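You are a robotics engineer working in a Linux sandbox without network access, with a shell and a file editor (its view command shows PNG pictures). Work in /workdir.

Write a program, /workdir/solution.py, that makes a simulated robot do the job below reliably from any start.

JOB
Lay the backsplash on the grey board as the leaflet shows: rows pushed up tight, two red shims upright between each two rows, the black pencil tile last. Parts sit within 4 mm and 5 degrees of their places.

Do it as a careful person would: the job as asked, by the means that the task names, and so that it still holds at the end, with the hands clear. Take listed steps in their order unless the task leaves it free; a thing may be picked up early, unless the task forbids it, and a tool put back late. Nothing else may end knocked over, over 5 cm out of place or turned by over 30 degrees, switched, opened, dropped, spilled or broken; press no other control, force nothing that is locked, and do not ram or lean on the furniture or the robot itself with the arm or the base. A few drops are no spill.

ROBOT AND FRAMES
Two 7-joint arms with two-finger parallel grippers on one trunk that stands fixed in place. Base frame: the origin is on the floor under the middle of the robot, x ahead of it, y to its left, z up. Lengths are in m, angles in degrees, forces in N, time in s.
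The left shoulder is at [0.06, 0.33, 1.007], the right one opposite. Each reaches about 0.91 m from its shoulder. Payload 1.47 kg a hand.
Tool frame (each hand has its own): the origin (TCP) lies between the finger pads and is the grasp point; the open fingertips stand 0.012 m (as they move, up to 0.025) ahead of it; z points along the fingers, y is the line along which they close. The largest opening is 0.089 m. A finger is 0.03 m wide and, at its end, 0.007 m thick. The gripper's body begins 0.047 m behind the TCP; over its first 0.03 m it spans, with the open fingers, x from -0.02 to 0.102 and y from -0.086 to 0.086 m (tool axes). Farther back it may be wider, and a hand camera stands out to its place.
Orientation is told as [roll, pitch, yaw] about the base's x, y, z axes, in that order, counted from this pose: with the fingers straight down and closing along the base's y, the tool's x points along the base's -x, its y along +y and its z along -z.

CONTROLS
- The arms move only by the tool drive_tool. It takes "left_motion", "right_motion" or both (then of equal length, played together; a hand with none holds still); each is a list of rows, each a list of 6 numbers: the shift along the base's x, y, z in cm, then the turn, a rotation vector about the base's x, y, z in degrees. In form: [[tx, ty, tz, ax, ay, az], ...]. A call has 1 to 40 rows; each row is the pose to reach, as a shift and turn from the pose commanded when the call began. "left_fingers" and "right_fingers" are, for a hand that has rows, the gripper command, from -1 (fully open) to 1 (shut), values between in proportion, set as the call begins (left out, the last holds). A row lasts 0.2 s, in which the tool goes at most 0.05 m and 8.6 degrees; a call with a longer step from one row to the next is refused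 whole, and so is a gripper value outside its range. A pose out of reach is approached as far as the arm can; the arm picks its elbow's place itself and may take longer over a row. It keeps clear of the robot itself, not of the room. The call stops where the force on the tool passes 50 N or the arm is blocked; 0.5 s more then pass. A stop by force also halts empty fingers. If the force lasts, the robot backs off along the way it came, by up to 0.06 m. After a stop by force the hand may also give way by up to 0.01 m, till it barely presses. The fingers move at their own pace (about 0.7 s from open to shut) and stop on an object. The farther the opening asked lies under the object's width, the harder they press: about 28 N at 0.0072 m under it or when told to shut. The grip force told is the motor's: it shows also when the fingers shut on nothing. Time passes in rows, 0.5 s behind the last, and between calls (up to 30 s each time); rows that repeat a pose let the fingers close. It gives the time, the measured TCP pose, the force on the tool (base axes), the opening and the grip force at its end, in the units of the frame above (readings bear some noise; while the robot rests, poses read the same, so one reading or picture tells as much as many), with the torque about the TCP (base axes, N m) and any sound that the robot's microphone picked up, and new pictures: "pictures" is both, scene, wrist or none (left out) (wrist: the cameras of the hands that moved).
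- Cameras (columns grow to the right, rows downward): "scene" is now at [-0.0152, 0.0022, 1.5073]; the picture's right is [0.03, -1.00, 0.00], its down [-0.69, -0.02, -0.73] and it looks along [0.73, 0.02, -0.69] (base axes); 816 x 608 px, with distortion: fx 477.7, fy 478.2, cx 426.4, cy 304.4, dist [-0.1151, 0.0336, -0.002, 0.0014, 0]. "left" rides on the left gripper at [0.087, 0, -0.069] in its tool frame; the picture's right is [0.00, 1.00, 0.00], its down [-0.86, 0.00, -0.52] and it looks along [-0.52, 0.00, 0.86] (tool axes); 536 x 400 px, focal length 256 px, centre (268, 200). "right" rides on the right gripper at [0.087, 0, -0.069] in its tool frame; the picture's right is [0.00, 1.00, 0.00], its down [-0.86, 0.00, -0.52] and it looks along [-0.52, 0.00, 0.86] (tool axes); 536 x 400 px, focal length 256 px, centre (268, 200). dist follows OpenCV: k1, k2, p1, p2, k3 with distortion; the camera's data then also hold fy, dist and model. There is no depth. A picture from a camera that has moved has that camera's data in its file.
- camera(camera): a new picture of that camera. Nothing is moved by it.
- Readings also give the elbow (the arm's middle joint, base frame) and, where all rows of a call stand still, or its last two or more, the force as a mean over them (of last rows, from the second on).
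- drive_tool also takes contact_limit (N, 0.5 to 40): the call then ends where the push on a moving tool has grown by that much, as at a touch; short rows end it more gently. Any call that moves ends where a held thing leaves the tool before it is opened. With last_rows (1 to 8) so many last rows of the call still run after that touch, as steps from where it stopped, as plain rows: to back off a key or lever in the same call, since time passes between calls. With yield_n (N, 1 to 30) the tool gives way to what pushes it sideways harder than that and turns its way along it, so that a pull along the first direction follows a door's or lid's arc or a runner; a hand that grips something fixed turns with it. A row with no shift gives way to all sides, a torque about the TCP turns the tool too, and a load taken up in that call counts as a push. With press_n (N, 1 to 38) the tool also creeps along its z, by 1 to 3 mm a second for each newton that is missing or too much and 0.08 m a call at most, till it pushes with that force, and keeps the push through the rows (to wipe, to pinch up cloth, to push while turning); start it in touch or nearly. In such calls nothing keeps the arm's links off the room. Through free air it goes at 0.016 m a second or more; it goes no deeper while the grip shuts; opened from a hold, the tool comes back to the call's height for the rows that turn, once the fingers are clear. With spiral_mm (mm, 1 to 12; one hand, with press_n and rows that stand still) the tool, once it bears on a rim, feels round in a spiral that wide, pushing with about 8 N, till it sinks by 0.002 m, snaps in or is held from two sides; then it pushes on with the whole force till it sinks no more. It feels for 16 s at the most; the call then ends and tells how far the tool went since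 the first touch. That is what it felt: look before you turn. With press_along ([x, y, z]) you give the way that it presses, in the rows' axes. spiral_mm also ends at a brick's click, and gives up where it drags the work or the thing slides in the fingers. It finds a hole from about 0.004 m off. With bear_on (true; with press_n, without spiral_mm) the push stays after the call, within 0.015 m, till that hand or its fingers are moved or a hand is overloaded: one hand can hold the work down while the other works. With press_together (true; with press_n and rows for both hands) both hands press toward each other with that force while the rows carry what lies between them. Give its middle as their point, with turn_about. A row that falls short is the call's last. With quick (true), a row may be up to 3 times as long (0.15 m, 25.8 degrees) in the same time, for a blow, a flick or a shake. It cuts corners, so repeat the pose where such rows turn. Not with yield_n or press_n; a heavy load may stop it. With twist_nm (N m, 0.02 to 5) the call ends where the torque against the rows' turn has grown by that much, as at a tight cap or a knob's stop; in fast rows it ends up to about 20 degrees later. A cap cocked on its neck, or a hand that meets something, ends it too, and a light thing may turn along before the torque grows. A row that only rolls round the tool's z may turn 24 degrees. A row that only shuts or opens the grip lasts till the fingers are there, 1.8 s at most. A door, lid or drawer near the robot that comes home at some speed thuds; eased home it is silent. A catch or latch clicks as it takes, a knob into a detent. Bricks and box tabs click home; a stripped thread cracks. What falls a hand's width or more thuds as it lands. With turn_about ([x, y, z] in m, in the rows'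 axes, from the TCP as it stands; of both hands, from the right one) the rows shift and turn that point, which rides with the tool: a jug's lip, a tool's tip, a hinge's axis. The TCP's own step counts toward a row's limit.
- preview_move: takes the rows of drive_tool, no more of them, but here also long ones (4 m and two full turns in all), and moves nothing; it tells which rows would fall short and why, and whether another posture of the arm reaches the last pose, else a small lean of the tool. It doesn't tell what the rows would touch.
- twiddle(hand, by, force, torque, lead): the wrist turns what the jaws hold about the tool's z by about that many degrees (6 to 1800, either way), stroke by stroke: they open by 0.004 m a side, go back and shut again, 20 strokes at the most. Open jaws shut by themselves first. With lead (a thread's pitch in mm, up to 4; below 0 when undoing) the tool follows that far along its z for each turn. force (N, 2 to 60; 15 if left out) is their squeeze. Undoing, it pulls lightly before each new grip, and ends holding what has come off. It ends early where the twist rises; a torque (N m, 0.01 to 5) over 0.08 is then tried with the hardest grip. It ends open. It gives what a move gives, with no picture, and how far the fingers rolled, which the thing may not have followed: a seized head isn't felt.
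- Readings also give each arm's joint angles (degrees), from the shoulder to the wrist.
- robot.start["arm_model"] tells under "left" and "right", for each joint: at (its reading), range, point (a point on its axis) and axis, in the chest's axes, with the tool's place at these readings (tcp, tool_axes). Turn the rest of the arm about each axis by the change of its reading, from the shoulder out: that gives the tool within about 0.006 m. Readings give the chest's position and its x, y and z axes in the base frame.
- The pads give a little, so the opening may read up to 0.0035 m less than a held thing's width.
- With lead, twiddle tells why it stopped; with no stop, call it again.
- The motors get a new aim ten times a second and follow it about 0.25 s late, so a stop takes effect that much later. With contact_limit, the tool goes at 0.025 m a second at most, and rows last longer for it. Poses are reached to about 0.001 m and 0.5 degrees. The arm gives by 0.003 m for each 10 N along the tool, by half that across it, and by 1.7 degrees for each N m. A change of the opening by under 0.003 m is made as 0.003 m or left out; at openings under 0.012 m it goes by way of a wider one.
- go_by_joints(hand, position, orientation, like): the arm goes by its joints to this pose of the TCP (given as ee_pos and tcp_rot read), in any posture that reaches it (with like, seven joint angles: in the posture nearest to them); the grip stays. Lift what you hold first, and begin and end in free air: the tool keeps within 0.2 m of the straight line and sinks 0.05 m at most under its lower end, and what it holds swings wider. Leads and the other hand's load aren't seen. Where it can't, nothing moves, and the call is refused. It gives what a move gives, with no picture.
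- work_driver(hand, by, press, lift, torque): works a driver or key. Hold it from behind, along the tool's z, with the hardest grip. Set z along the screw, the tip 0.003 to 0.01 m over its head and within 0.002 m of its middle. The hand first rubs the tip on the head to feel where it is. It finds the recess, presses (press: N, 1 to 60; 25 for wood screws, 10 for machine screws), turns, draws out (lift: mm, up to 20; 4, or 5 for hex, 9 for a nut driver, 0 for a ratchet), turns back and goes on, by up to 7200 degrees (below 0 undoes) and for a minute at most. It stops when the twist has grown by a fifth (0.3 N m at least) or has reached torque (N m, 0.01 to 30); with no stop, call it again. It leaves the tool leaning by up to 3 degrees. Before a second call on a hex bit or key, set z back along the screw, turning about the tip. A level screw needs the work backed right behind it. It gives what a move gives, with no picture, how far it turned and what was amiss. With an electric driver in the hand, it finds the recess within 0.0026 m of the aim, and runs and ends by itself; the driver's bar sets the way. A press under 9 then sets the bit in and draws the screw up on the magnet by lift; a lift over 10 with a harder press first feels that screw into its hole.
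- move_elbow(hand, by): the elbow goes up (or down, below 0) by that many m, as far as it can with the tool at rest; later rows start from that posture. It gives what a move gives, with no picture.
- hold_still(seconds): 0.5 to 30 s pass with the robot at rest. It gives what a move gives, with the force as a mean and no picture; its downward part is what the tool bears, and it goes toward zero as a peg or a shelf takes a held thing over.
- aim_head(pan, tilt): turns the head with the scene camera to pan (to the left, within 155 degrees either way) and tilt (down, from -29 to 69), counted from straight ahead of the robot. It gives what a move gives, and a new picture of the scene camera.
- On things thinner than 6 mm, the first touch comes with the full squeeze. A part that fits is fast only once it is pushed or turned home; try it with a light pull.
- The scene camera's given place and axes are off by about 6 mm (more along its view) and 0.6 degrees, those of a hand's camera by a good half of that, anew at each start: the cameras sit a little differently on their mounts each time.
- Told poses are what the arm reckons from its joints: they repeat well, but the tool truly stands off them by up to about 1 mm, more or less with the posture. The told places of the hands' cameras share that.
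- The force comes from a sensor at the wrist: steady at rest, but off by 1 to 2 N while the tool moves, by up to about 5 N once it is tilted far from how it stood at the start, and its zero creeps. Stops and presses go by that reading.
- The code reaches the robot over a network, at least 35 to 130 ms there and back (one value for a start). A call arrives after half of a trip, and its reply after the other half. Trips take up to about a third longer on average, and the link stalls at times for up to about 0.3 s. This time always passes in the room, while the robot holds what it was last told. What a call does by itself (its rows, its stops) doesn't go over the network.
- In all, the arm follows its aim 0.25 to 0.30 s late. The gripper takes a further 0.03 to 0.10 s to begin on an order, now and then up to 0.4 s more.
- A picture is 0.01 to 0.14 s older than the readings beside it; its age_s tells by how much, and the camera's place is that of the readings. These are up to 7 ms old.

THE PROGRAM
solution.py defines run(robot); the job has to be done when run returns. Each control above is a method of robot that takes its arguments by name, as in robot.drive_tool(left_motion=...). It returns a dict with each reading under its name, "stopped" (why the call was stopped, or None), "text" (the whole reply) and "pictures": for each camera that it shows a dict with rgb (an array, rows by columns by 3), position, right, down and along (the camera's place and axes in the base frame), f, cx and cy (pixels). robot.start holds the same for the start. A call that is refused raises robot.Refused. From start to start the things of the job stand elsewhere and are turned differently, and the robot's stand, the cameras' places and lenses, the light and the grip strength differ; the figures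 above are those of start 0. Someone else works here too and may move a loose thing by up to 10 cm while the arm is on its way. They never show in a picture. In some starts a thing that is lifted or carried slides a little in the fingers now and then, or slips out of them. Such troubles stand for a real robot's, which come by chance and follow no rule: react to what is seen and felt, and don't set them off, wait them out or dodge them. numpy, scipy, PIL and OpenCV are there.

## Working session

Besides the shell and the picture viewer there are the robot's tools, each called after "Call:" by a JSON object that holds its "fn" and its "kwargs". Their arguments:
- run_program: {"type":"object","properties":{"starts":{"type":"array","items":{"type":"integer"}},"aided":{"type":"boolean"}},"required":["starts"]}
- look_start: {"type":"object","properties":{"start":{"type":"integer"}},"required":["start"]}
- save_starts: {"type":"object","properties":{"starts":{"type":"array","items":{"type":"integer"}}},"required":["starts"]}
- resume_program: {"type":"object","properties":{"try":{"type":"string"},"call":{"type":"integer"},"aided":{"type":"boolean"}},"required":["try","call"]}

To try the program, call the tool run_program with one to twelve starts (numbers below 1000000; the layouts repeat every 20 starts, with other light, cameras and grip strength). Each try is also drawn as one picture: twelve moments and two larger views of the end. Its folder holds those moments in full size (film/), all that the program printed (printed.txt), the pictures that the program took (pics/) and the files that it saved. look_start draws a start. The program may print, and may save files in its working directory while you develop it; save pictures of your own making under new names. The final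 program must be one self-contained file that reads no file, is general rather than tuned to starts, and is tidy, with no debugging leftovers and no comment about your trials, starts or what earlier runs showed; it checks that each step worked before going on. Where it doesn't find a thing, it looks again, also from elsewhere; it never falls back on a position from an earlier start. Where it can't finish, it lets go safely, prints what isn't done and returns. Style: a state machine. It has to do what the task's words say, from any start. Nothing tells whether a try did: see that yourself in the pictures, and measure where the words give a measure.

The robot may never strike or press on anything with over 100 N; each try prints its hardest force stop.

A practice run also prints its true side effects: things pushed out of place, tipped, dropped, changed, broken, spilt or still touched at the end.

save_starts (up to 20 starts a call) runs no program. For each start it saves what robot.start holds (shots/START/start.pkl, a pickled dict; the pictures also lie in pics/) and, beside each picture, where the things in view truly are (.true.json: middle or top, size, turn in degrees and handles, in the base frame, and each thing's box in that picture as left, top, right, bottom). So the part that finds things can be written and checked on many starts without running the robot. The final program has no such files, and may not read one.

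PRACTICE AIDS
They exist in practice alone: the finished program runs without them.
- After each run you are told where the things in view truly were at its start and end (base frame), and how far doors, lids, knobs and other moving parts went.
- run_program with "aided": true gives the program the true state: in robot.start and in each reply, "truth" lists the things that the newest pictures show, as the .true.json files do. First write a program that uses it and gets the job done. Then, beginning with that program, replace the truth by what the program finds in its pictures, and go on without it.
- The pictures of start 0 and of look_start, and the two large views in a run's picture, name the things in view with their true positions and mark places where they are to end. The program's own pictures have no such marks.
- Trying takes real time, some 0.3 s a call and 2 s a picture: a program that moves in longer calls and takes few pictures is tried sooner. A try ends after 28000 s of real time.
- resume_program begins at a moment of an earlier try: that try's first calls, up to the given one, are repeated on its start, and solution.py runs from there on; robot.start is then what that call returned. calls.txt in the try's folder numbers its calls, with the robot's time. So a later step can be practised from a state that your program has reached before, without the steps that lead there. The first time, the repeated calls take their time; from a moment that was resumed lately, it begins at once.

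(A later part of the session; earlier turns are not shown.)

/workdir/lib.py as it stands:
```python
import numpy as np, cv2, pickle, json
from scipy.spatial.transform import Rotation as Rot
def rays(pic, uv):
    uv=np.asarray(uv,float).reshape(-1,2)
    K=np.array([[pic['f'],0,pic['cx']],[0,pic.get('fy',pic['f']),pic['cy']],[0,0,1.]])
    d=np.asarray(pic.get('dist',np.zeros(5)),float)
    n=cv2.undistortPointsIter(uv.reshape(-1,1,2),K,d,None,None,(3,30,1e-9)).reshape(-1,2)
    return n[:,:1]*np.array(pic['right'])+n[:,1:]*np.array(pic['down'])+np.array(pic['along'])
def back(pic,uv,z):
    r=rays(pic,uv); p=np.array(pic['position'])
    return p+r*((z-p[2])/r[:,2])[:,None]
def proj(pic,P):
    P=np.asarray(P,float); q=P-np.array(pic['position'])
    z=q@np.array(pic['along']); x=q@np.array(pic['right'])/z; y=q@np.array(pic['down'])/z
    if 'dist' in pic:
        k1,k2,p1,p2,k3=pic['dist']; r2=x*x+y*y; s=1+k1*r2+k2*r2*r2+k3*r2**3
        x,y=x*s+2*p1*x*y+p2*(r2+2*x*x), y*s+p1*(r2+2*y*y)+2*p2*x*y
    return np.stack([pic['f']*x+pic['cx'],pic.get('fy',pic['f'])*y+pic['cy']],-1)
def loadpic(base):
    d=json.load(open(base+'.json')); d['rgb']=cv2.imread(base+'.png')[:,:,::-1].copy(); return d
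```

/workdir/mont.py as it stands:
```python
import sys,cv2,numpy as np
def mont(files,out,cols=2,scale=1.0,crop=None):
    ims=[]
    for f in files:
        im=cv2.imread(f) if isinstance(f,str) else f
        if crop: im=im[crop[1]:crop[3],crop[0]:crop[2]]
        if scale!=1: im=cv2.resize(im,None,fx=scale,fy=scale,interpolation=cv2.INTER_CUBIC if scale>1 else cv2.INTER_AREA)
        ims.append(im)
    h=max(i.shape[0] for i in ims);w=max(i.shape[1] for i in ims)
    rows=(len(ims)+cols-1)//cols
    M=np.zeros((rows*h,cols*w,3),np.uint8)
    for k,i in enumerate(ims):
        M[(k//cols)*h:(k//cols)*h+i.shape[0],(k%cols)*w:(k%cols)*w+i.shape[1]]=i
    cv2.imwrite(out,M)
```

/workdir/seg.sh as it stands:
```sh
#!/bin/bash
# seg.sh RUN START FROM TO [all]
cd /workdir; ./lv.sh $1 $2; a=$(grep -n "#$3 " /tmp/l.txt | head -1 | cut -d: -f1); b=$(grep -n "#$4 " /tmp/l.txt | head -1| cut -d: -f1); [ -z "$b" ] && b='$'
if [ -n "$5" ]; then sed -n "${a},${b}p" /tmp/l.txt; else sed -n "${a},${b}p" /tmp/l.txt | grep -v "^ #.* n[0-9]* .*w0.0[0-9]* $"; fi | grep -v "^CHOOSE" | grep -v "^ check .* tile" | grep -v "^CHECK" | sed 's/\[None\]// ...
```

```bash
cd /workdir && ./seg.sh 20 1 205 232 all; echo; ./seg.sh 20 4 335 352 all; cat lv.sh
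```

```text
 #205 r n3 [ 114.3 -280.2 39.4] rot[-0.3 0.1 89.9] F[0.1 0.1 0. ] w0.0258 
 #206 r n27 [ 115. -280.4 14.1] rot[-0.3 0.1 89.9] F[0.2 0.1 0.3] w0.0258 cl=3.0 @19: TOUCH
 #207 r n4 [ 115. -280.4 14.1] rot[-0.3 0.1 89.9] F[ 0.1 0. -0.1] w0.0304 
 #208 r n3 [ 114.9 -280.7 53.9] rot[-0.3 0.1 89.9] F[ 0.1 0.1 -0.1] w0.0304 
STAND_UP 
 #209 r n3 [ 115. -280.8 77.9] rot[-0.3 0. 89.9] F[ 0. 0.2 -0.1] w0.0304 
 #210 r n20 [ 250.5 -227.7 83.2] rot[ 0. 28. 180.] F[0. 0.1 0. ] w0.0889 PIC 
 #211 r n22 [ 114.6 -266.3 81.7] rot[ -0.3 -25.1 -89.7] F[0.3 0.4 0.2] w0.0384 
 #212 r n3 [ 114.6 -266.4 26.8] rot[ -0.3 -25.1 -89.8] F[0.4 0.3 0.2] w0.0384 
 #213 r n14 [ 115.4 -266.2 17.2] rot[ -0.3 -25.1 -89.8] F[-0.1 0.2 0.8] w0.0380 cl=4.0 @13: TOUCH
 #214 r n4 [ 114.8 -266.8 18. ] rot[ -0.2 -25.1 -89.8] F[-0.1 -0.1 2.9] w0.0258 
 #215 r n29 [ 268.4 -228.2 85.9] rot[ -0.2 64.7 179.9] F[0.5 0.3 0.2] w0.0258 
 #216 r n3 [ 268.2 -228.2 39.5] rot[ -0.2 64.7 179.9] F[0.4 0.3 0.2] w0.0258 
 #217 r n15 [ 268. -228.1 35.5] rot[ -0.2 64.7 179.9] F[0.4 0.1 0.1] w0.0258 cl=2.5 @9: TOUCH
 #218 r n5 [ 268.2 -228.1 39.9] rot[ -0.2 64.7 179.9] F[0.6 0.1 0.1] w0.0258 
 #219 r n15 [ 268.1 -227.7 35.2] rot[ -0.2 64.7 179.9] F[0.3 0.3 0.3] w0.0258 cl=2.5 @10: TOUCH
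 #220 r n5 [ 267.2 -228. 40.1] rot[ -0.2 64.7 179.9] F[0.5 0.4 0.2] w0.0258 
 #221 r n15 [ 267.4 -227.4 27.4] rot[ -0.2 64.7 179.9] F[0.5 0.4 0.4] w0.0258 cl=2.5 
 #222 r n4 [ 267.4 -227.4 27.4] rot[ -0.2 64.7 179.9] F[0.4 0.3 0.4] w0.0460 
 #223 r n17 [ 267.1 -227.6 107.4] rot[ -0.2 0.1 -179.9] F[0.2 0.4 0.2] w0.0460 
 #224 r n11 [ 212.4 -123.1 119.9] rot[ -0.5 0.6 -180. ] F[0.3 0.4 0. ] w0.0000 PIC 
 SETBACK the right arm fell short of its aim
RECOVER 
 #225 r n4 [ 212.5 -123.4 119.5] rot[ -0.6 0.5 -179.9] F[ 0.2 0.5 -0.1] w0.0042 
 #226 r n1 [ 212.5 -123.4 119.5] rot[ -0.6 0.5 -179.9] F[ 0.5 0.4 -0.1] w0.0042 
 #227 r n6 [ 208.4 -117.3 120.2] rot[ -0.6 0.7 179.9] F[ 0.5 0.1 -0.3] w0.0000 PIC 
 SETBACK the right arm fell short of its aim
RECOVER 
 #228 r n4 [ 208.6 -117. 120.9] rot[ -0.6 0.7 179.9] F[0.5 0.2 0. ] w0.0042 
 #229 r n1 [ 208.6 -117. 120.9] rot[ -0.6 0.7 179.9] F[0.5 0.3 0. ] w0.0042 
 #230 r n6 [ 201.1 -105.2 122.1] rot[ -0.9 0.8 179.9] F[0.5 0.4 0.1] w0.0000 PIC 
 SETBACK the right arm fell short of its aim
RECOVER 
 #231 r n4 [ 202.3 -105.4 122. ] rot[ -0.9 0.9 179.9] F[0.5 0.4 0. ] w0.0042 
 #232 r n1 [ 201.2 -105.5 122.1] rot[ -0.8 0.9 179.9] F[0.4 0.7 0.1] w0.0042 

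 #335 l n4 [130.3 280.4 14.5] rot[-0.1 0.2 90.1] F[ 0. -0.3 -0.1] w0.0304 
 #336 l n3 [129.6 279.8 54.5] rot[-0.2 0.2 90.1] F[ 0. -0.1 -0.2] w0.0304 
STAND_UP 
 #337 l n3 [129.8 279.8 77.4] rot[-0.1 0.2 90.1] F[-0.2 0.1 0.2] w0.0304 
 #338 l n20 [250.3 228.2 82.4] rot[ 0. 28.3 -179.9] F[-0.3 -0.8 0. ] w0.0888 PIC 
 #339 l n22 [130. 267.3 82.4] rot[ -0.2 -24.7 89.8] F[-0.2 -0.6 -0.2] w0.0384 
 #340 l n3 [130.2 266.8 26.7] rot[ -0.1 -24.9 89.9] F[-0.2 -0.1 -0.2] w0.0384 
 #341 l n14 [130.7 266.4 17.9] rot[ -0.1 -24.8 89.8] F[-0.4 0. 0.2] w0.0384 cl=4.0 @13: TOUCH
 #342 l n4 [130.4 266.6 18.4] rot[ -0.1 -24.8 89.9] F[-0.1 -0.4 2.6] w0.0260 
 #343 l n29 [267.4 228.3 85.4] rot[ 0.3 65.5 -179.9] F[-0.1 -1.1 -0.3] w0.0260 
 #344 l n3 [267.3 228.2 39.6] rot[ 0.3 65.5 -179.9] F[-0.2 -0.5 0.4] w0.0260 
 #345 l n15 [268.1 228.3 27.2] rot[ 0.3 65.5 -179.9] F[-0.6 -1.1 0.8] w0.0260 cl=2.5 
 #346 l n4 [268.1 228.4 27.1] rot[ 0.3 65.5 -179.9] F[-0.8 -1. 0.2] w0.0460 
 #347 l n17 [267.6 227.8 107.3] rot[ 0. 0.1 179.7] F[-0.3 0.1 0.5] w0.0460 
 #348 l n11 [184.1 70.3 122.3] rot[ 0. 0.2 179.9] F[ 0.1 -0.5 0.4] w0.0000 PIC 
 SETBACK the left arm fell short of its aim
RECOVER 
 #349 l n4 [184.4 70.6 122.5] rot[ 0. 0.3 180. ] F[-0.2 -0.4 -0.1] w0.0040 
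 #350 l n1 [184.4 70.7 122.5] rot[ 0. 0.2 180. ] F[-0.1 0.1 -0.2] w0.0040 
 #351 l n4 [181.8 66.6 124. ] rot[ 0.1 0.4 179.9] F[-0.4 0.1 0.3] w0.0000 PIC 
 SETBACK the left arm fell short of its aim
RECOVER 
 #352 l n4 [181.8 66.7 124. ] rot[ 0.1 0.4 179.9] F[-0.4 0.1 0.4] w0.0040 
#!/bin/bash
# lv.sh RUN START : condensed log into /tmp/l.txt
sed -E 's/ j\[[^]]*\]//; s/ +/ /g; s/contact_limit/cl/; s/stopped in row ([0-9]+) \([a-z ]*\)/@\1/; s/ t[0-9.]+ drive//' /workdir/runs/$(printf %03d $1)_start$2/log.txt | cut -c1-230 > /tmp/l.txt
```

```bash
cd /workdir && grep -E "^   #(21[0-9]|22[0-9]|230|30[3-6]) " runs/020_start1/log.txt | cut -c1-260; echo;  grep -E "^   #(338|339|343|34[6-9]|351|42[7-9]|430) " runs/020_start4/log.txt | cut -c1-260; grep -i -m3 "fell short\|short" runs/020_start1/calls.txt; sed -n '224,225p' runs/020_start1/calls.txt | cut -c1-600; python3 - <<'E'
import pickle
s=pickle.load(open('/workdir/shots/0/start.pkl','rb'))
for j in s['arm_model']['left']['joints'] if 'joints' in s['arm_model']['left'] else []: print(j)
print(s['arm_model']['left'] if 'joints' not in s['arm_model']['left'] else '')
E
```

```text
   #210 t537.5 drive r n20 uvh[ 250.5 -227.7   83.2] rot[  0.  28. 180.] F[0.  0.1 0. ] w0.0889 j[ 46  18 -24 131 -28   9  52]  PIC 
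   #211 t542.6 drive r n22 uvh[ 114.6 -266.3   81.7] rot[ -0.3 -25.1 -89.7] F[0.3 0.4 0.2] w0.0384 j[ 23  12  12 126 -26  60 -38]  
   #212 t543.8 drive r n3 uvh[ 114.6 -266.4   26.8] rot[ -0.3 -25.1 -89.8] F[0.4 0.3 0.2] w0.0384 j[ 24  19  10 127 -30  53 -34]  
   #213 t547.0 drive r n14 uvh[ 115.4 -266.2   17.2] rot[ -0.3 -25.1 -89.8] F[-0.1  0.2  0.8] w0.0380 j[ 24  20  10 127 -31  52 -33] contact_limit=4.0 stopped in row 13 (right hand): TOUCH
   #214 t548.6 drive r n4 uvh[ 114.8 -266.8   18. ] rot[ -0.2 -25.1 -89.8] F[-0.1 -0.1  2.9] w0.0258 j[ 24  20  10 127 -31  52 -33]  
   #215 t555.1 drive r n29 uvh[ 268.4 -228.2   85.9] rot[ -0.2  64.7 179.9] F[0.5 0.3 0.2] w0.0258 j[ -7  58  52 127  37 -81 -42]  
   #216 t556.3 drive r n3 uvh[ 268.2 -228.2   39.5] rot[ -0.2  64.7 179.9] F[0.4 0.3 0.2] w0.0258 j[ -4  65  47 124  31 -83 -39]  
   #217 t558.8 drive r n15 uvh[ 268.  -228.1   35.5] rot[ -0.2  64.7 179.9] F[0.4 0.1 0.1] w0.0258 j[ -4  66  47 124  31 -83 -39] contact_limit=2.5 stopped in row 9 (right hand): TOUCH
   #218 t560.4 drive r n5 uvh[ 268.2 -228.1   39.9] rot[ -0.2  64.7 179.9] F[0.6 0.1 0.1] w0.0258 j[ -4  65  47 124  31 -83 -39]  
   #219 t562.9 drive r n15 uvh[ 268.1 -227.7   35.2] rot[ -0.2  64.7 179.9] F[0.3 0.3 0.3] w0.0258 j[ -4  66  47 124  31 -83 -39] contact_limit=2.5 stopped in row 10 (right hand): TOUCH
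   #220 t564.5 drive r n5 uvh[ 267.2 -228.    40.1] rot[ -0.2  64.7 179.9] F[0.5 0.4 0.2] w0.0258 j[ -4  65  47 124  31 -83 -39]  
   #221 t568.1 drive r n15 uvh[ 267.4 -227.4   27.4] rot[ -0.2  64.7 179.9] F[0.5 0.4 0.4] w0.0258 j[ -3  67  46 123  30 -83 -38] contact_limit=2.5 
   #222 t569.7 drive r n4 uvh[ 267.4 -227.4   27.4] rot[ -0.2  64.7 179.9] F[0.4 0.3 0.4] w0.0460 j[ -3  67  46 123  30 -83 -38]  
   #223 t573.7 drive r n17 uvh[ 267.1 -227.6  107.4] rot[  -0.2    0.1 -179.9] F[0.2 0.4 0.2] w0.0460 j[  12   77   72   27  112  -93 -143]  
   #224 t575.4 drive r n11 uvh[ 212.4 -123.1  119.9] rot[  -0.5    0.6 -180. ] F[0.3 0.4 0. ] w0.0000 j[  24   76   72   27  112  -94 -131]  PIC 
   #225 t577.0 drive r n4 uvh[ 212.5 -123.4  119.5] rot[  -0.6    0.5 -179.9] F[ 0.2  0.5 -0.1] w0.0042 j[  23   76   72   27  113  -94 -131]  
   #226 t577.8 drive r n1 uvh[ 212.5 -123.4  119.5] rot[  -0.6    0.5 -179.9] F[ 0.5  0.4 -0.1] w0.0042 j[  23   76   72   27  113  -94 -131]  
   #227 t578.8 drive r n6 uvh[ 208.4 -117.3  120.2] rot[ -0.6   0.7 179.9] F[ 0.5  0.1 -0.3] w0.0000 j[  23   76   76   30  108  -94 -128]  PIC 
   #228 t580.4 drive r n4 uvh[ 208.6 -117.   120.9] rot[ -0.6   0.7 179.9] F[0.5 0.2 0. ] w0.0042 j[  23   76   76   30  108  -94 -128]  
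   #229 t581.2 drive r n1 uvh[ 208.6 -117.   120.9] rot[ -0.6   0.7 179.9] F[0.5 0.3 0. ] w0.0042 j[  23   76   76   30  108  -94 -128]  
   #230 t582.3 drive r n6 uvh[ 201.1 -105.2  122.1] rot[ -0.9   0.8 179.9] F[0.5 0.4 0.1] w0.0000 j[  28   77   77   23  107  -96 -130]  PIC 
   #303 t673.5 drive r n4 uvh[155.2 -39.4 136.8] rot[  -2.2    2.8 -179.8] F[0.4 0.4 0.1] w0.0042 j[  34   76   80   26  104  -95 -121]  
   #304 t674.3 drive r n1 uvh[155.3 -39.4 136.8] rot[  -2.2    2.8 -179.8] F[0.6 0.4 0.2] w0.0042 j[  34   76   80   26  104  -95 -121]  
   #305 t679.1 drive r n21 uvh[ -19.4 -529.3  269.1] rot[  -0.1    0.1 -180. ] F[0.6 0.4 0.4] w0.0042 j[-103   51  125  127  141  -88 -143]  

   #338 t816.0 drive l n20 uvh[250.3 228.2  82.4] rot[   0.    28.3 -179.9] F[-0.3 -0.8  0. ] w0.0888 j[ 38  16 -18 132 -37   8  56]  PIC 
   #339 t821.0 drive l n22 uvh[130.  267.3  82.4] rot[ -0.2 -24.7  89.8] F[-0.2 -0.6 -0.2] w0.0384 j[ 14  12  18 126 -29  59 -40]  
   #343 t833.6 drive l n29 uvh[267.4 228.3  85.4] rot[   0.3   65.5 -179.9] F[-0.1 -1.1 -0.3] w0.0260 j[-12  60  54 130  33 -83 -42]  
   #346 t840.0 drive l n4 uvh[268.1 228.4  27.1] rot[   0.3   65.5 -179.9] F[-0.8 -1.   0.2] w0.0460 j[ -8  68  47 125  26 -85 -40]  
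   #347 t844.0 drive l n17 uvh[267.6 227.8 107.3] rot[  0.    0.1 179.7] F[-0.3  0.1  0.5] w0.0460 j[   3   74   72   42  114  -90 -137]  
   #348 t846.1 drive l n11 uvh[184.1  70.3 122.3] rot[  0.    0.2 179.9] F[ 0.1 -0.5  0.4] w0.0000 j[  29   76   71   25  112  -95 -127]  PIC 
   #349 t847.7 drive l n4 uvh[184.4  70.6 122.5] rot[  0.    0.3 180. ] F[-0.2 -0.4 -0.1] w0.0040 j[  29   76   71   25  112  -95 -127]  
   #351 t849.8 drive l n4 uvh[181.8  66.6 124. ] rot[  0.1   0.4 179.9] F[-0.4  0.1  0.3] w0.0000 j[  27   75   74   31  111  -94 -124]  PIC 
   #427 t938.2 drive l n4 uvh[146.6  15.2 136.4] rot[  1.8   2.3 179.4] F[ 0.1 -0.1  0. ] w0.0040 j[  34   75   78   28  106  -95 -119]  
   #428 t939.2 drive l n1 uvh[146.6  15.2 136.4] rot[  1.8   2.3 179.4] F[ 0.2  0.  -0.1] w0.0040 j[  34   75   78   28  106  -95 -119]  
   #429 t944.0 drive l n21 uvh[-20.6 510.6 269.4] rot[   0.3    0.1 -179.8] F[ 0.3 -0.2  0.6] w0.0040 j[-102   52  126  128  140  -89 -142]  
224 575.4 s drive_tool
225 577.0 s drive_tool
{'at': [40.03, -12.42, -13.43, 118.52, -2.99, 73.55, -152.28], 'range': [[-175.0, 175.0], [-116.0, 118.0], [-175.0, 175.0], [-3.0, 181.0], [-175.0, 175.0], [-95.0, 178.0], [-175.0, 175.0]], 'point': [[0.06, 0.33, 0.0], [0.06, 0.33, 0.0], [0.0117, 0.3705, 0.2861], [0.0578, 0.3478, 0.2971], [0.3698, 0.1882, 0.2746], [0.3698, 0.1882, 0.2746], [0.4371, 0.1528, 0.1777]], 'axis': [[0.0, 0.0, -1.0], [0.6432, 0.7657, 0.0], [0.1647, -0.1384, -0.9766], [0.4519, 0.8907, -0.05], [-0.849, 0.4466, 0.2825], [0.4656, 0.885, 0.0001], [-0.0007, 0.0002, 1.0]], 'slides': [False, False, False, False, False, False, False], 'tcp': [0.4372, 0.1528, 0.0279], 'tool_axes': [[-1.0, 0.0005, -0.0007], [0.0005, 1.0, -0.0002], [0.0007, -0.0002, -1.0]]}
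```

```bash
cd /workdir && ./seg.sh 20 5 18 62 all;  grep -E "^   #(3[0-4]|5[5-8]|24[0-9]|25[0-4]) " runs/020_start5/log.txt | cut -c1-330; grep -E "^   #(57[5-9]|58[0-9]) " runs/020_start3/log.txt | cut -c1-230
```

```text
 #18 camera
 loose blue half tile  [ 138.8 -250. -6. ] rpy [0. 0. 4.1] m1.00
 loose blue tile  [ 50.8 -427.4 -6. ] rpy [ 0. 0. 18.7] m1.00
 loose blue tile  [ 190.5 -410. -6. ] rpy [ 0. 0. -11.6] m1.00
 loose pencil tile  [ 101.8 -175.5 -3. ] rpy [0. 0. 5.5] m0.99
 loose green half tile  [144.2 375.4 -6. ] rpy [ 0. 0. -6.7] m1.00
 loose green half tile  [ 210.6 -319.6 -6. ] rpy [ 0. 0. -1.] m1.00
 loose green tile  [ 27.6 -287.6 -6. ] rpy [ 0. 0. -26.7] m1.00
 loose white tile  [ 39. 428.3 -6. ] rpy [ 0. 0. -13.5] m1.00
 loose white tile  [ 29. 304.1 -6. ] rpy [0. 0. 4.5] m1.00
 loose white tile  [176.3 203.1 -6. ] rpy [0. 0. 0.] m1.00
 loose white tile  [161. 294.9 -6. ] rpy [ 0. 0. 11.8] m1.00
 loose white tile  [ 14.3 195. -6. ] rpy [ 0. 0. -3.] m1.00
 loose white half tile  [218.7 394.3 -6. ] rpy [ 0. 0. -7.2] m1.00
 loose shim  [ 292. -351.3 13. ] rpy [ 0. 0. 90.] m1.00
 loose shim  [ 292.8 -228.1 13. ] rpy [ 0. 0. 90.] m1.00
 loose shim  [ 292.5 -289.8 13. ] rpy [ 0. 0. 90.] m1.00
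 loose shim  [292.3 350.1 13. ] rpy [ 0. 0. 90.] m1.00
 loose shim  [291.5 288.1 13. ] rpy [ 0. 0. 90.] m1.00
 loose shim  [291.3 226.6 13. ] rpy [ 0. 0. 90.] m1.00
 cpu 1.8
APPROACH 
 #19 l n15 [144.3 375. 77.9] rot[ 0.1 -0.1 173.9] F[-0.2 -0.2 -0.1] w0.0800 PIC 
 TRUE green half tile [146.8 375. -5.9] -5.0 tilt 0
 seen flip me  [144.8 376.1 -6. ] rpy [ 0. 0. -5.5] m1.00 ('left', array([-5.1, 0. , 0. ]), 0.018)
GRIP 
 #20 l n5 [145.2 375.6 26.1] rot[ 0.1 -0.1 175. ] F[ 0.2 -0.1 0.1] w0.0612 
 #21 l n6 [145.5 376.7 14.3] rot[ 0.1 0. 175. ] F[ 0. -0.1 0. ] w0.0612 cl=4.0 
 #22 l n4 [145.6 376.6 14.5] rot[ 0.1 0. 175. ] F[-0.1 -0.2 0. ] w0.0501 
PARK 
 #23 l n21 [134.6 369.5 77.9] rot[-0.1 -0.1 90.5] F[ 0.2 0.1 -0.6] w0.0501 
 #24 l n3 [134.7 369.2 39.5] rot[-0.1 -0.1 90.5] F[ 0.1 0. -0.5] w0.0501 
 #25 l n27 [135. 369.4 14.5] rot[ 0. -0.1 90.5] F[-0.1 0. 0.4] w0.0501 cl=3.0 @19: TOUCH
 #26 l n4 [135. 369.4 14.5] rot[ 0. -0.1 90.5] F[0. 0. 0.] w0.0540 
 #27 l n3 [134.7 369.5 54.7] rot[ 0. -0.1 90.5] F[ 0.2 -0.2 0. ] w0.0540 
TURN_OVER 
 #28 l n3 [134.9 369.1 77.9] rot[ 0. -0.1 90.5] F[ 0. -0.1 -0.1] w0.0540 
 #29 l n6 [135.5 352.8 81.8] rot[ 0. -24.9 90.5] F[ 0. -0.3 -0.2] w0.0620 
 #30 l n3 [135.1 352.9 30.4] rot[ -0.1 -24.8 90.5] F[ 0.2 -0.2 0. ] w0.0620 
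 #31 l n6 [135. 353.3 18.9] rot[ -0.1 -24.8 90.5] F[ 0.1 -0.2 0.1] w0.0620 cl=4.0 
 #32 l n4 [135. 353. 19.] rot[ -0.1 -24.8 90.5] F[ 0.3 -0.2 0.2] w0.0501 
 #33 l n24 [134.8 370.5 83.2] rot[ 0.5 65.3 135.7] F[ 0. 0. -0.5] w0.0501 
 #34 l n3 [137.6 359. 86.5] rot[ -3.1 65.4 131.6] F[ 0. 0. -0.5] w0.0501 @3: the arm was blocked
 SETBACK the left arm was stopped: @3: the arm was blocked; the commanded pose is now the measured one
RECOVER 
 #35 l n33 [137.4 351.4 83.6] rot[ -5. 65. 129.6] F[-0.1 0. -0.6] w0.0501 cl=3.0 @7: the arm was blocked (forearm on something outside)
 #36 l n4 [137.3 359.2 83.6] rot[ -2.9 65.3 131.9] F[-0.1 0.2 0.1] w0.0553 
 #37 l n3 [137.2 358.7 99. ] rot[ -2.9 65.3 131.9] F[-0.1 0.1 0. ] w0.0553 
SEEK 
 #38 l n17 [-167. 461.2 269.4] rot[ 0. 0.2 -180. ] F[ 0.3 -0.1 -0.2] w0.0553 
 #39 t111.4 go_by l n0 [-166.9 460.9 268.6] rot[ -0.2 0. -179.8] F[ 0.1 0.1 -0.2] w0.0553 
 #40 camera
 #41 l n14 [135.3 392.3 99.4] rot[ 0. 27.8 -179.7] F[-0.1 0.1 -0.1] w0.0888 PIC 
 #42 l n6 [ 54.8 477.1 100. ] rot[ 0. 27.8 -179.7] F[ 0.3 0.1 -0.2] w0.0888 PIC 
 #43 l n8 [ 55.2 307. 100.3] rot[ -0.1 27.8 -179.7] F[ 0. 0.2 -0.2] w0.0888 PIC 
 examined [150. 392. 2.] -> ('upturned tile  [157.6 397.6 -6. ] rpy [ 0. 0. -26.2] m1.00', (0.05, 0.05, 0.01)) | TRUE green half tile [146.8 375. -5.9] y-5 t0.0
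APPROACH 
 #44 l n9 [157.4 398.1 77.6] rot[ 0.1 -0.1 154.1] F[ 0. -0.1 -0.3] w0.0800 PIC 
 seen upturned tile  [156. 397.2 -6. ] rpy [ 0. 0. -26.1] m1.00 ('left', array([-25.7, 0. , 0. ]), 0.018)
GRIP 
 #45 l n5 [155.7 396.7 25.4] rot[ 0.1 -0.1 154.1] F[ 0.2 0. -0.2] w0.0608 
 #46 l n6 [155.9 397.4 14.9] rot[ 0. -0.1 154.1] F[-0.1 -0.1 0.1] w0.0608 cl=4.0 
 #47 l n4 [156. 397.4 15. ] rot[ 0. -0.1 154.1] F[ 0. -0.1 0. ] w0.0501 
PARK 
 #48 l n17 [134.8 370.2 77.9] rot[ 0. -0.2 90.6] F[ 0.1 0. -0.6] w0.0501 
 #49 l n3 [134.3 370.1 40.2] rot[ 0.1 -0.2 90.2] F[ 0. 0.2 -0.5] w0.0501 
 #50 l n27 [135.6 370. 15.1] rot[ 0.1 -0.2 90.2] F[ 0.5 0. -0.1] w0.0501 cl=3.0 @20: TOUCH
 #51 l n4 [134.8 369.9 15.1] rot[ 0.1 -0.2 90.2] F[ 0.2 0.1 -0.2] w0.0540 
 #52 l n3 [134.7 369.8 55.3] rot[ 0.1 -0.2 90.2] F[ 0.2 0.2 -0.1] w0.0540 
TURN_OVER 
 #53 l n3 [134.8 370.2 77.7] rot[ 0.1 -0.2 90.3] F[ 0.2 0.1 -0.4] w0.0540 
 #54 l n6 [135.2 352.7 82.1] rot[ 0.2 -24.9 90.3] F[ 0.2 0.1 -0.3] w0.0620 
 #55 l n3 [135. 352.5 30.3] rot[ 0. -25. 90.4] F[0.4 0.2 0. ] w0.0620 
 #56 l n6 [135.3 353.3 18.4] rot[ 0. -25. 90.4] F[ 0.3 0.1 -0.3] w0.0620 cl=4.0 
 #57 l n4 [135.3 353.2 18.6] rot[ 0. -25. 90.3] F[ 0.3 0. -0.2] w0.0501 
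 #58 l n24 [135.4 368.7 84.7] rot[ -0.8 63. 133.6] F[ 0. 0.2 -0.6] w0.0501 @23: the arm was blocked (forearm on something outside)
 SETBACK the left arm was stopped: @23: the arm was blocked (forearm on something outside); the commanded pose is now the measured one
RECOVER 
 #59 l n32 [136.6 369. 81. ] rot[ -3.5 62.5 130.8] F[-0.1 0.5 -0.9] w0.0501 cl=3.0 @4: the arm was blocked (forearm on something outside)
 #60 l n4 [136.6 368.6 81.4] rot[ 0.1 62.6 134.3] F[ 0. 0.3 -0.2] w0.0553 
 #61 l n3 [136.2 371.8 98.7] rot[ 0.3 62.6 134.7] F[ 0. 0.1 -0.2] w0.0553 
SEEK 
 #62 l n16 [-165.7 461.4 268.8] rot[ -0.3 0.1 -179.8] F[ 0.3 0.3 -0.1] w0.0553 
   #30 t86.6 drive l n3 uvh[135.1 352.9  30.4] rot[ -0.1 -24.8  90.5] F[ 0.2 -0.2  0. ] w0.0620 j[-13  36  27 104 -48  59 -48]  
   #31 t88.5 drive l n6 uvh[135.  353.3  18.9] rot[ -0.1 -24.8  90.5] F[ 0.1 -0.2  0.1] w0.0620 j[-13  37  27 104 -49  58 -47] contact_limit=4.0 
   #32 t90.1 drive l n4 uvh[135. 353.  19.] rot[ -0.1 -24.8  90.5] F[ 0.3 -0.2  0.2] w0.0501 j[-13  37  27 104 -49  58 -47]  
   #33 t95.6 drive l n24 uvh[134.8 370.5  83.2] rot[  0.5  65.3 135.7] F[ 0.   0.  -0.5] w0.0501 j[ -87   71   75  137   16   -2 -102]  
   #34 t97.7 drive l n3 uvh[137.6 359.   86.5] rot[ -3.1  65.4 131.6] F[ 0.   0.  -0.5] w0.0501 j[ -86   71   75  137   15   -4 -103]  stopped in row 3 (left hand): the arm was blocked
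   #55 t144.0 drive l n3 uvh[135.  352.5  30.3] rot[  0.  -25.   90.4] F[0.4 0.2 0. ] w0.0620 j[-21  39  37 104 -55  64 -45]  
   #56 t145.8 drive l n6 uvh[135.3 353.3  18.4] rot[  0.  -25.   90.4] F[ 0.3  0.1 -0.3] w0.0620 j[-21  40  36 104 -56  63 -44] contact_limit=4.0 
   #57 t147.4 drive l n4 uvh[135.3 353.2  18.6] rot[  0.  -25.   90.3] F[ 0.3  0.  -0.2] w0.0501 j[-21  40  36 104 -56  63 -44]  
   #58 t152.6 drive l n24 uvh[135.4 368.7  84.7] rot[ -0.8  63.  133.6] F[ 0.   0.2 -0.6] w0.0501 j[-87  70  71 137  -8  -1 -81]  stopped in row 23 (left hand): the arm was blocked (forearm on something outside)
   #240 t585.7 drive r n5 uvh[ 267.7 -227.6   39.7] rot[   0.1   64.9 -179.8] F[ 0.2 -0.3  0.1] w0.0260 j[ 158  -64 -138  109   17  -57  -44]  
   #241 t587.8 drive r n15 uvh[ 267.7 -227.4   38.1] rot[   0.1   64.9 -179.8] F[ 0.4 -0.3  1.1] w0.0260 j[ 158  -65 -138  109   17  -57  -44] contact_limit=2.5 stopped in row 7 (right hand): TOUCH
   #242 t589.4 drive r n5 uvh[ 265.6 -227.8   39.5] rot[   0.1   64.9 -179.8] F[ 0.5 -0.2  0.3] w0.0260 j[ 158  -64 -138  110   17  -57  -44]  
   #243 t591.2 drive r n15 uvh[ 265.5 -227.4   36.7] rot[   0.1   64.8 -179.8] F[ 0.1 -0.1  0.3] w0.0260 j[ 158  -65 -138  109   17  -57  -44] contact_limit=2.5 stopped in row 6 (right hand): TOUCH
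   #244 t592.9 drive r n5 uvh[ 268.9 -227.5   40.4] rot[   0.1   64.9 -179.8] F[ 0.  -0.1  0. ] w0.0260 j[ 158  -65 -138  109   17  -57  -44]  
   #245 t594.9 drive r n15 uvh[ 269.  -227.6   37.7] rot[   0.1   64.9 -179.8] F[0.2 0.  0.9] w0.0260 j[ 158  -65 -138  108   17  -57  -44] contact_limit=2.5 stopped in row 7 (right hand): TOUCH
   #246 t596.5 drive r n5 uvh[ 265.4 -227.5   39.8] rot[   0.1   64.9 -179.8] F[ 0.5 -0.1  0.2] w0.0260 j[ 158  -65 -138  110   17  -57  -44]  
   #247 t598.8 drive r n15 uvh[ 265.3 -227.6   36.4] rot[   0.1   64.9 -179.8] F[ 0.3 -0.2  0.1] w0.0260 j[ 158  -65 -138  109   17  -57  -44] contact_limit=2.5 stopped in row 8 (right hand): TOUCH
   #248 t600.4 drive r n5 uvh[ 268.7 -227.8   40.2] rot[   0.1   64.9 -179.8] F[-0.1 -0.4  0.2] w0.0260 j[ 158  -65 -138  109   17  -57  -45]  
   #249 t602.4 drive r n15 uvh[ 269.1 -227.6   37.6] rot[   0.1   64.9 -179.8] F[ 0.2 -0.5  1.1] w0.0260 j[ 158  -65 -138  108   17  -57  -45] contact_limit=2.5 stopped in row 7 (right hand): TOUCH
   #250 t604.0 drive r n5 uvh[ 265.2 -227.4   40.5] rot[   0.1   64.9 -179.8] F[ 0.2 -0.1  0.1] w0.0260 j[ 158  -65 -137  110   17  -57  -45]  
   #251 t607.9 drive r n15 uvh[ 265.3 -228.    27.7] rot[   0.1   64.9 -179.8] F[0.3 0.  0.8] w0.0260 j[ 158  -67 -138  108   16  -58  -45] contact_limit=2.5 stopped in row 15 (right hand): TOUCH
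   #252 t609.8 drive r n4 uvh[ 265.3 -228.1   27.7] rot[   0.1   64.9 -179.8] F[ 0.2 -0.1  0.4] w0.0460 j[ 158  -67 -138  108   16  -58  -45]  
   #253 t614.0 drive r n17 uvh[ 263.7 -229.2  107.6] rot[   0.1   25.1 -179.5] F[-0.1  0.2  0.5] w0.0460 j[ 176  -79  -98   28   93  -73 -156]  
   #254 t615.6 drive r n1 uvh[ 263.7 -228.2  107.9] rot[   0.2   25.1 -179.5] F[0.  0.2 0.5] w0.0460 j[ 176  -79  -98   28   93  -73 -156]  
   #575 t1476.0 drive r n3 uvh[ 129.6 -280.6   77.2] rot[ -0.2   0.1 -89.6] F[0.3 0.  0.8] w0.0303 j[ 114  -35 -114  120  -41   53  -67]  
   #576 t1480.6 drive r n20 uvh[ 250.  -228.2   83.1] rot[   0.    28.  -179.5] F[-0.3 -0.4  2.2] w0.0888 j[ 151  -28 -152  117  -47   13   36]  PIC 
   #577 t1485.6 drive r n22 uvh[ 130.1 -266.8   82.1] rot[ -0.3 -24.9 -89.7] F[-0.3  1.1  1.5] w0.0385 j[ 135  -30 -123  117  -56   66  -47]  
   #578 t1486.8 drive r n3 uvh[ 130.  -266.6   26.2] rot[ -0.3 -24.8 -89.7] F[-0.5  0.9  1.3] w0.0385 j[ 140  -37 -129  117  -63   63  -41]  
   #579 t1489.9 drive r n14 uvh[ 130.6 -267.    18.5] rot[ -0.3 -24.9 -89.7] F[-0.6  0.7  2.2] w0.0381 j[ 140  -38 -129  117  -64   62  -40] contact_limit=4.0 stopped in row 13 (right hand): TOUCH
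   #580 t1491.7 drive r n4 uvh[ 130.6 -266.8   19.2] rot[ -0.1 -24.8 -89.8] F[0.6 0.7 4.3] w0.0259 j[ 140  -38 -129  117  -64   62  -40]  
   #581 t1498.1 drive r n29 uvh[ 266.7 -228.6   85.6] rot[  -0.1   65.3 -179.8] F[-2.2  0.   3.1] w0.0259 j[ 155  -47 -147  128   10  -56  -28]  
   #582 t1499.3 drive r n3 uvh[ 266.7 -228.1   40.1] rot[  -0.1   65.3 -179.8] F[-2.  -0.2  3.4] w0.0259 j[ 151  -59 -142  123    7  -61  -35]  
   #583 t1503.3 drive r n15 uvh[ 267.2 -228.4   28.2] rot[  -0.1   65.3 -179.8] F[-2.1 -0.3  4.6] w0.0259 j[ 151  -61 -143  122    6  -62  -35] contact_limit=2.5 stopped in row 15 (right hand): TOUCH
   #584 t1505.0 drive r n4 uvh[ 267.2 -228.5   28.2] rot[  -0.1   65.3 -179.8] F[-2.4 -0.3  3.9] w0.0459 j[ 151  -61 -143  122    6  -62  -35]  
   #585 t1509.9 drive r n17 uvh[ 265.7 -228.4  108.5] rot[  -0.1   13.7 -179.8] F[ 0.  -0.2  1.3] w0.0459 j[ 172  -78 -102   24  102  -83 -164]  
   #586 t1511.4 drive r n1 uvh[ 265.7 -228.4  108.3] rot[  -0.1   13.7 -179.8] F[-0.2 -0.3  1. ] w0.0459 j[ 172  -78 -102   24  102  -83 -164]  
   #587 t1515.4 drive r n17 uvh[-120.7 -330.   268.8] rot[ -0.1   0.1 180. ] F[0.1 0.1 0.4] w0.0459 j[  78  -52  -54  128  140  -89 -142]  
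   #588 t1519.7 go_by r n0 uvh[-121.1 -329.8  269. ] rot[   0.     0.3 -179.8] F[ 0.3 -0.1  0.4] w0.0459 j[-19 -45  -1 146   0  80 -20]  
   #589 camera
```

```bash
cd /workdir && cat kin.py; cat t_ik.py | head -40; ls runs/020_start5/pics | head -20; cat ed.py rp.py
```

```text
import numpy as np,pickle
from scipy.spatial.transform import Rotation as Rot
np.set_printoptions(precision=4,suppress=True,linewidth=160)
s=pickle.load(open('shots/0/start.pkl','rb'))
def fk(h,q):
    m=s['arm_model'][h]; R=np.eye(3);t=np.zeros(3); P=[];A=[]
    for p,a,q0,qi in zip(m['point'],m['axis'],m['at'],q):
        p=np.array(p);a=np.array(a)/np.linalg.norm(a)
        P.append(R@p+t);A.append(R@a)
        Ri=Rot.from_rotvec(a*np.radians(qi-q0)).as_matrix()
        t=t+R@(p-Ri@p);R=R@Ri
    c=np.array(s['chest position'])
    return R@np.array(m['tcp'])+t+c, R@np.array(m['tool_axes']).T, np.array(P)+c,np.array(A)
if __name__=='__main__':
    for h in ('left','right'):
        p,R,P,A=fk(h,[0]*7); print(h,p,'\n',R,'\n',P,'\n',A)
    for j4 in (0,10,20,30,40,50,60):
        p,R,P,A=fk('right',[0,0,0,j4,0,0,0]); print(j4,np.linalg.norm(P[5]-P[1]))
from rp import *
import kin
m=kin.s['arm_model']['left']; rng=np.array(m['range']); print(rng.T)
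def ik(q,pose):
    T=frame_of(pose)
    for it in range(60):
        p,R,P,A=kin.fk('left',q)
        e=np.append(T.origin-p,Rotation.from_matrix(T.axes@R.T).as_rotvec())
        if np.linalg.norm(e)<1e-4: break
        J=np.vstack([np.cross(A,p-P).T,A.T])
        q=np.clip(q+np.degrees(J.T@np.linalg.solve(J@J.T+1e-4*np.eye(6),e)),rng[:,0]+3,rng[:,1]-3)
    return q,np.linalg.norm(e)
for heading in (-90,-60,-30):
  for x,y in ((0.42,0.2),(0.42,0.45),(0.52,0.2),(0.52,0.45),(0.67,0.2),(0.67,0.45)):
    q=np.array([-20,-45,0,145,0,80,-20.]); a=np.array([0.3,0.42,1.02,0,0]); out=[]
    for b in (np.array([x,y,0.85,heading,0]),np.array([x,y,0.77,heading,-25]),np.array([x,y,0.80,heading,65])):
        for p in np.linspace(a,b,20): q,e=ik(q,p)
        a=b; out.append('%s e%.3f'%(q.round().astype(int),e))
    print(heading,x,y,*out[1:])
000_left.json
000_left.png
000_right.json
000_right.png
000_scene.json
000_scene.png
004_scene.json
004_scene.png
005_left.json
005_left.png
007_left.json
007_left.png
008_left.json
008_left.png
010_left.json
010_left.png
016_right.json
016_right.png
017_right.json
017_right.png
F={'A':'src/a_model.py','B':'src/b_vision.py','C':'src/c_arm.py','D':'src/d_bench.py','J':'src/e_job.py','Z':'src/z_dev.py'}
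def sub(f,a,b,n=1):
    f=F.get(f,f); s=open(f).read(); assert a in s,(f,a); open(f,'w').write(s.replace(a,b) if n==0 else s.replace(a,b,n))
def between(f,a,b,new):
    f=F.get(f,f); s=open(f).read(); i=s.index(a); j=s.index(b,i) if b else len(s); open(f,'w').write(s[:i]+new+s[j:])
"""replay helpers: R=Run('runs/008_start2'); R.view(n); R.fits"""
import glob,pickle,json,sys,time
exec(''.join(open(f).read() for f in sorted(glob.glob('/workdir/src/[a-y]_*.py'))))
from lib import loadpic
from mont import mont
np.set_printoptions(precision=4,suppress=True,linewidth=190)
KINDS={k.name:k for k in TILES+(SHIM,)}
class Run:
    def __init__(s,d):
        if not d.startswith('runs'): a,_,b=d.partition('.'); d=glob.glob(f'/workdir/runs/{int(a):03d}_'+('start'+b if b else '*'))[0]
        s.d=d; s.rec=pickle.load(open(d+'/rec.pkl','rb')); s.fits=s.rec['fits']; s.board=Frame(*s.rec['board'])
        files=[f[:-5] for f in sorted(glob.glob(d+'/pics/*.json'),key=lambda f:int(f.split('/')[-1].split('_')[0])) if 'true' not in f and '/000_' not in f]
        pos=[np.array(json.load(open(f+'.json'))['position']) for f in files]; s.file={}; k=0
        for n,v in s.rec['views'].items():
            j=k
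            while j<len(files) and np.linalg.norm(pos[j]-v['pos'])>2e-4: j+=1
            if j<len(files): s.file[n]=files[j]; k=j+1
    def view(s,n):
        v=s.rec['views'][n]; return View(loadpic(s.file[n]),v['mount'],v['grey'],v['hidden'])
    def img(s,n):
        im=cv2.imread(s.file[n]+'.png'); cv2.putText(im,str(n),(5,20),0,0.7,(0,255,255),2); return im
    def part(s,f): return Part(f['origin'],f['axes'],KINDS[f['kind']])
    def pp(s,p): return '%s %s %s m%.2f'%(p.kind.name,(s.board.inward(p.origin)*1000).round(1),Rotation.from_matrix(s.board.axes.T@p.axes).as_euler('xyz',degrees=True).round(1),p.match)
def draw(v,parts,s=2,above=-9,mask=False):
    im=v.picture['rgb'][...,::-1].copy()
    if mask: im[v.clear<1]=im[v.clear<1]//2+np.array([60,0,60],np.uint8)
    im=cv2.resize(im,None,fx=s,fy=s,interpolation=cv2.INTER_CUBIC)
    for p in parts:
        for q in v.project(p.outward(outline(v,p,above)[0])): cv2.circle(im,tuple((q*s+(s-1)/2).round().astype(int).tolist()),1,(0,255,255),-1)
    return im
if __name__=='__main__':
    R=Run(sys.argv[1]); ns=[int(a) for a in sys.argv[2:]]
    mont([R.img(n) for n in ns],'/workdir/v/a.png',min(3,len(ns)))
```

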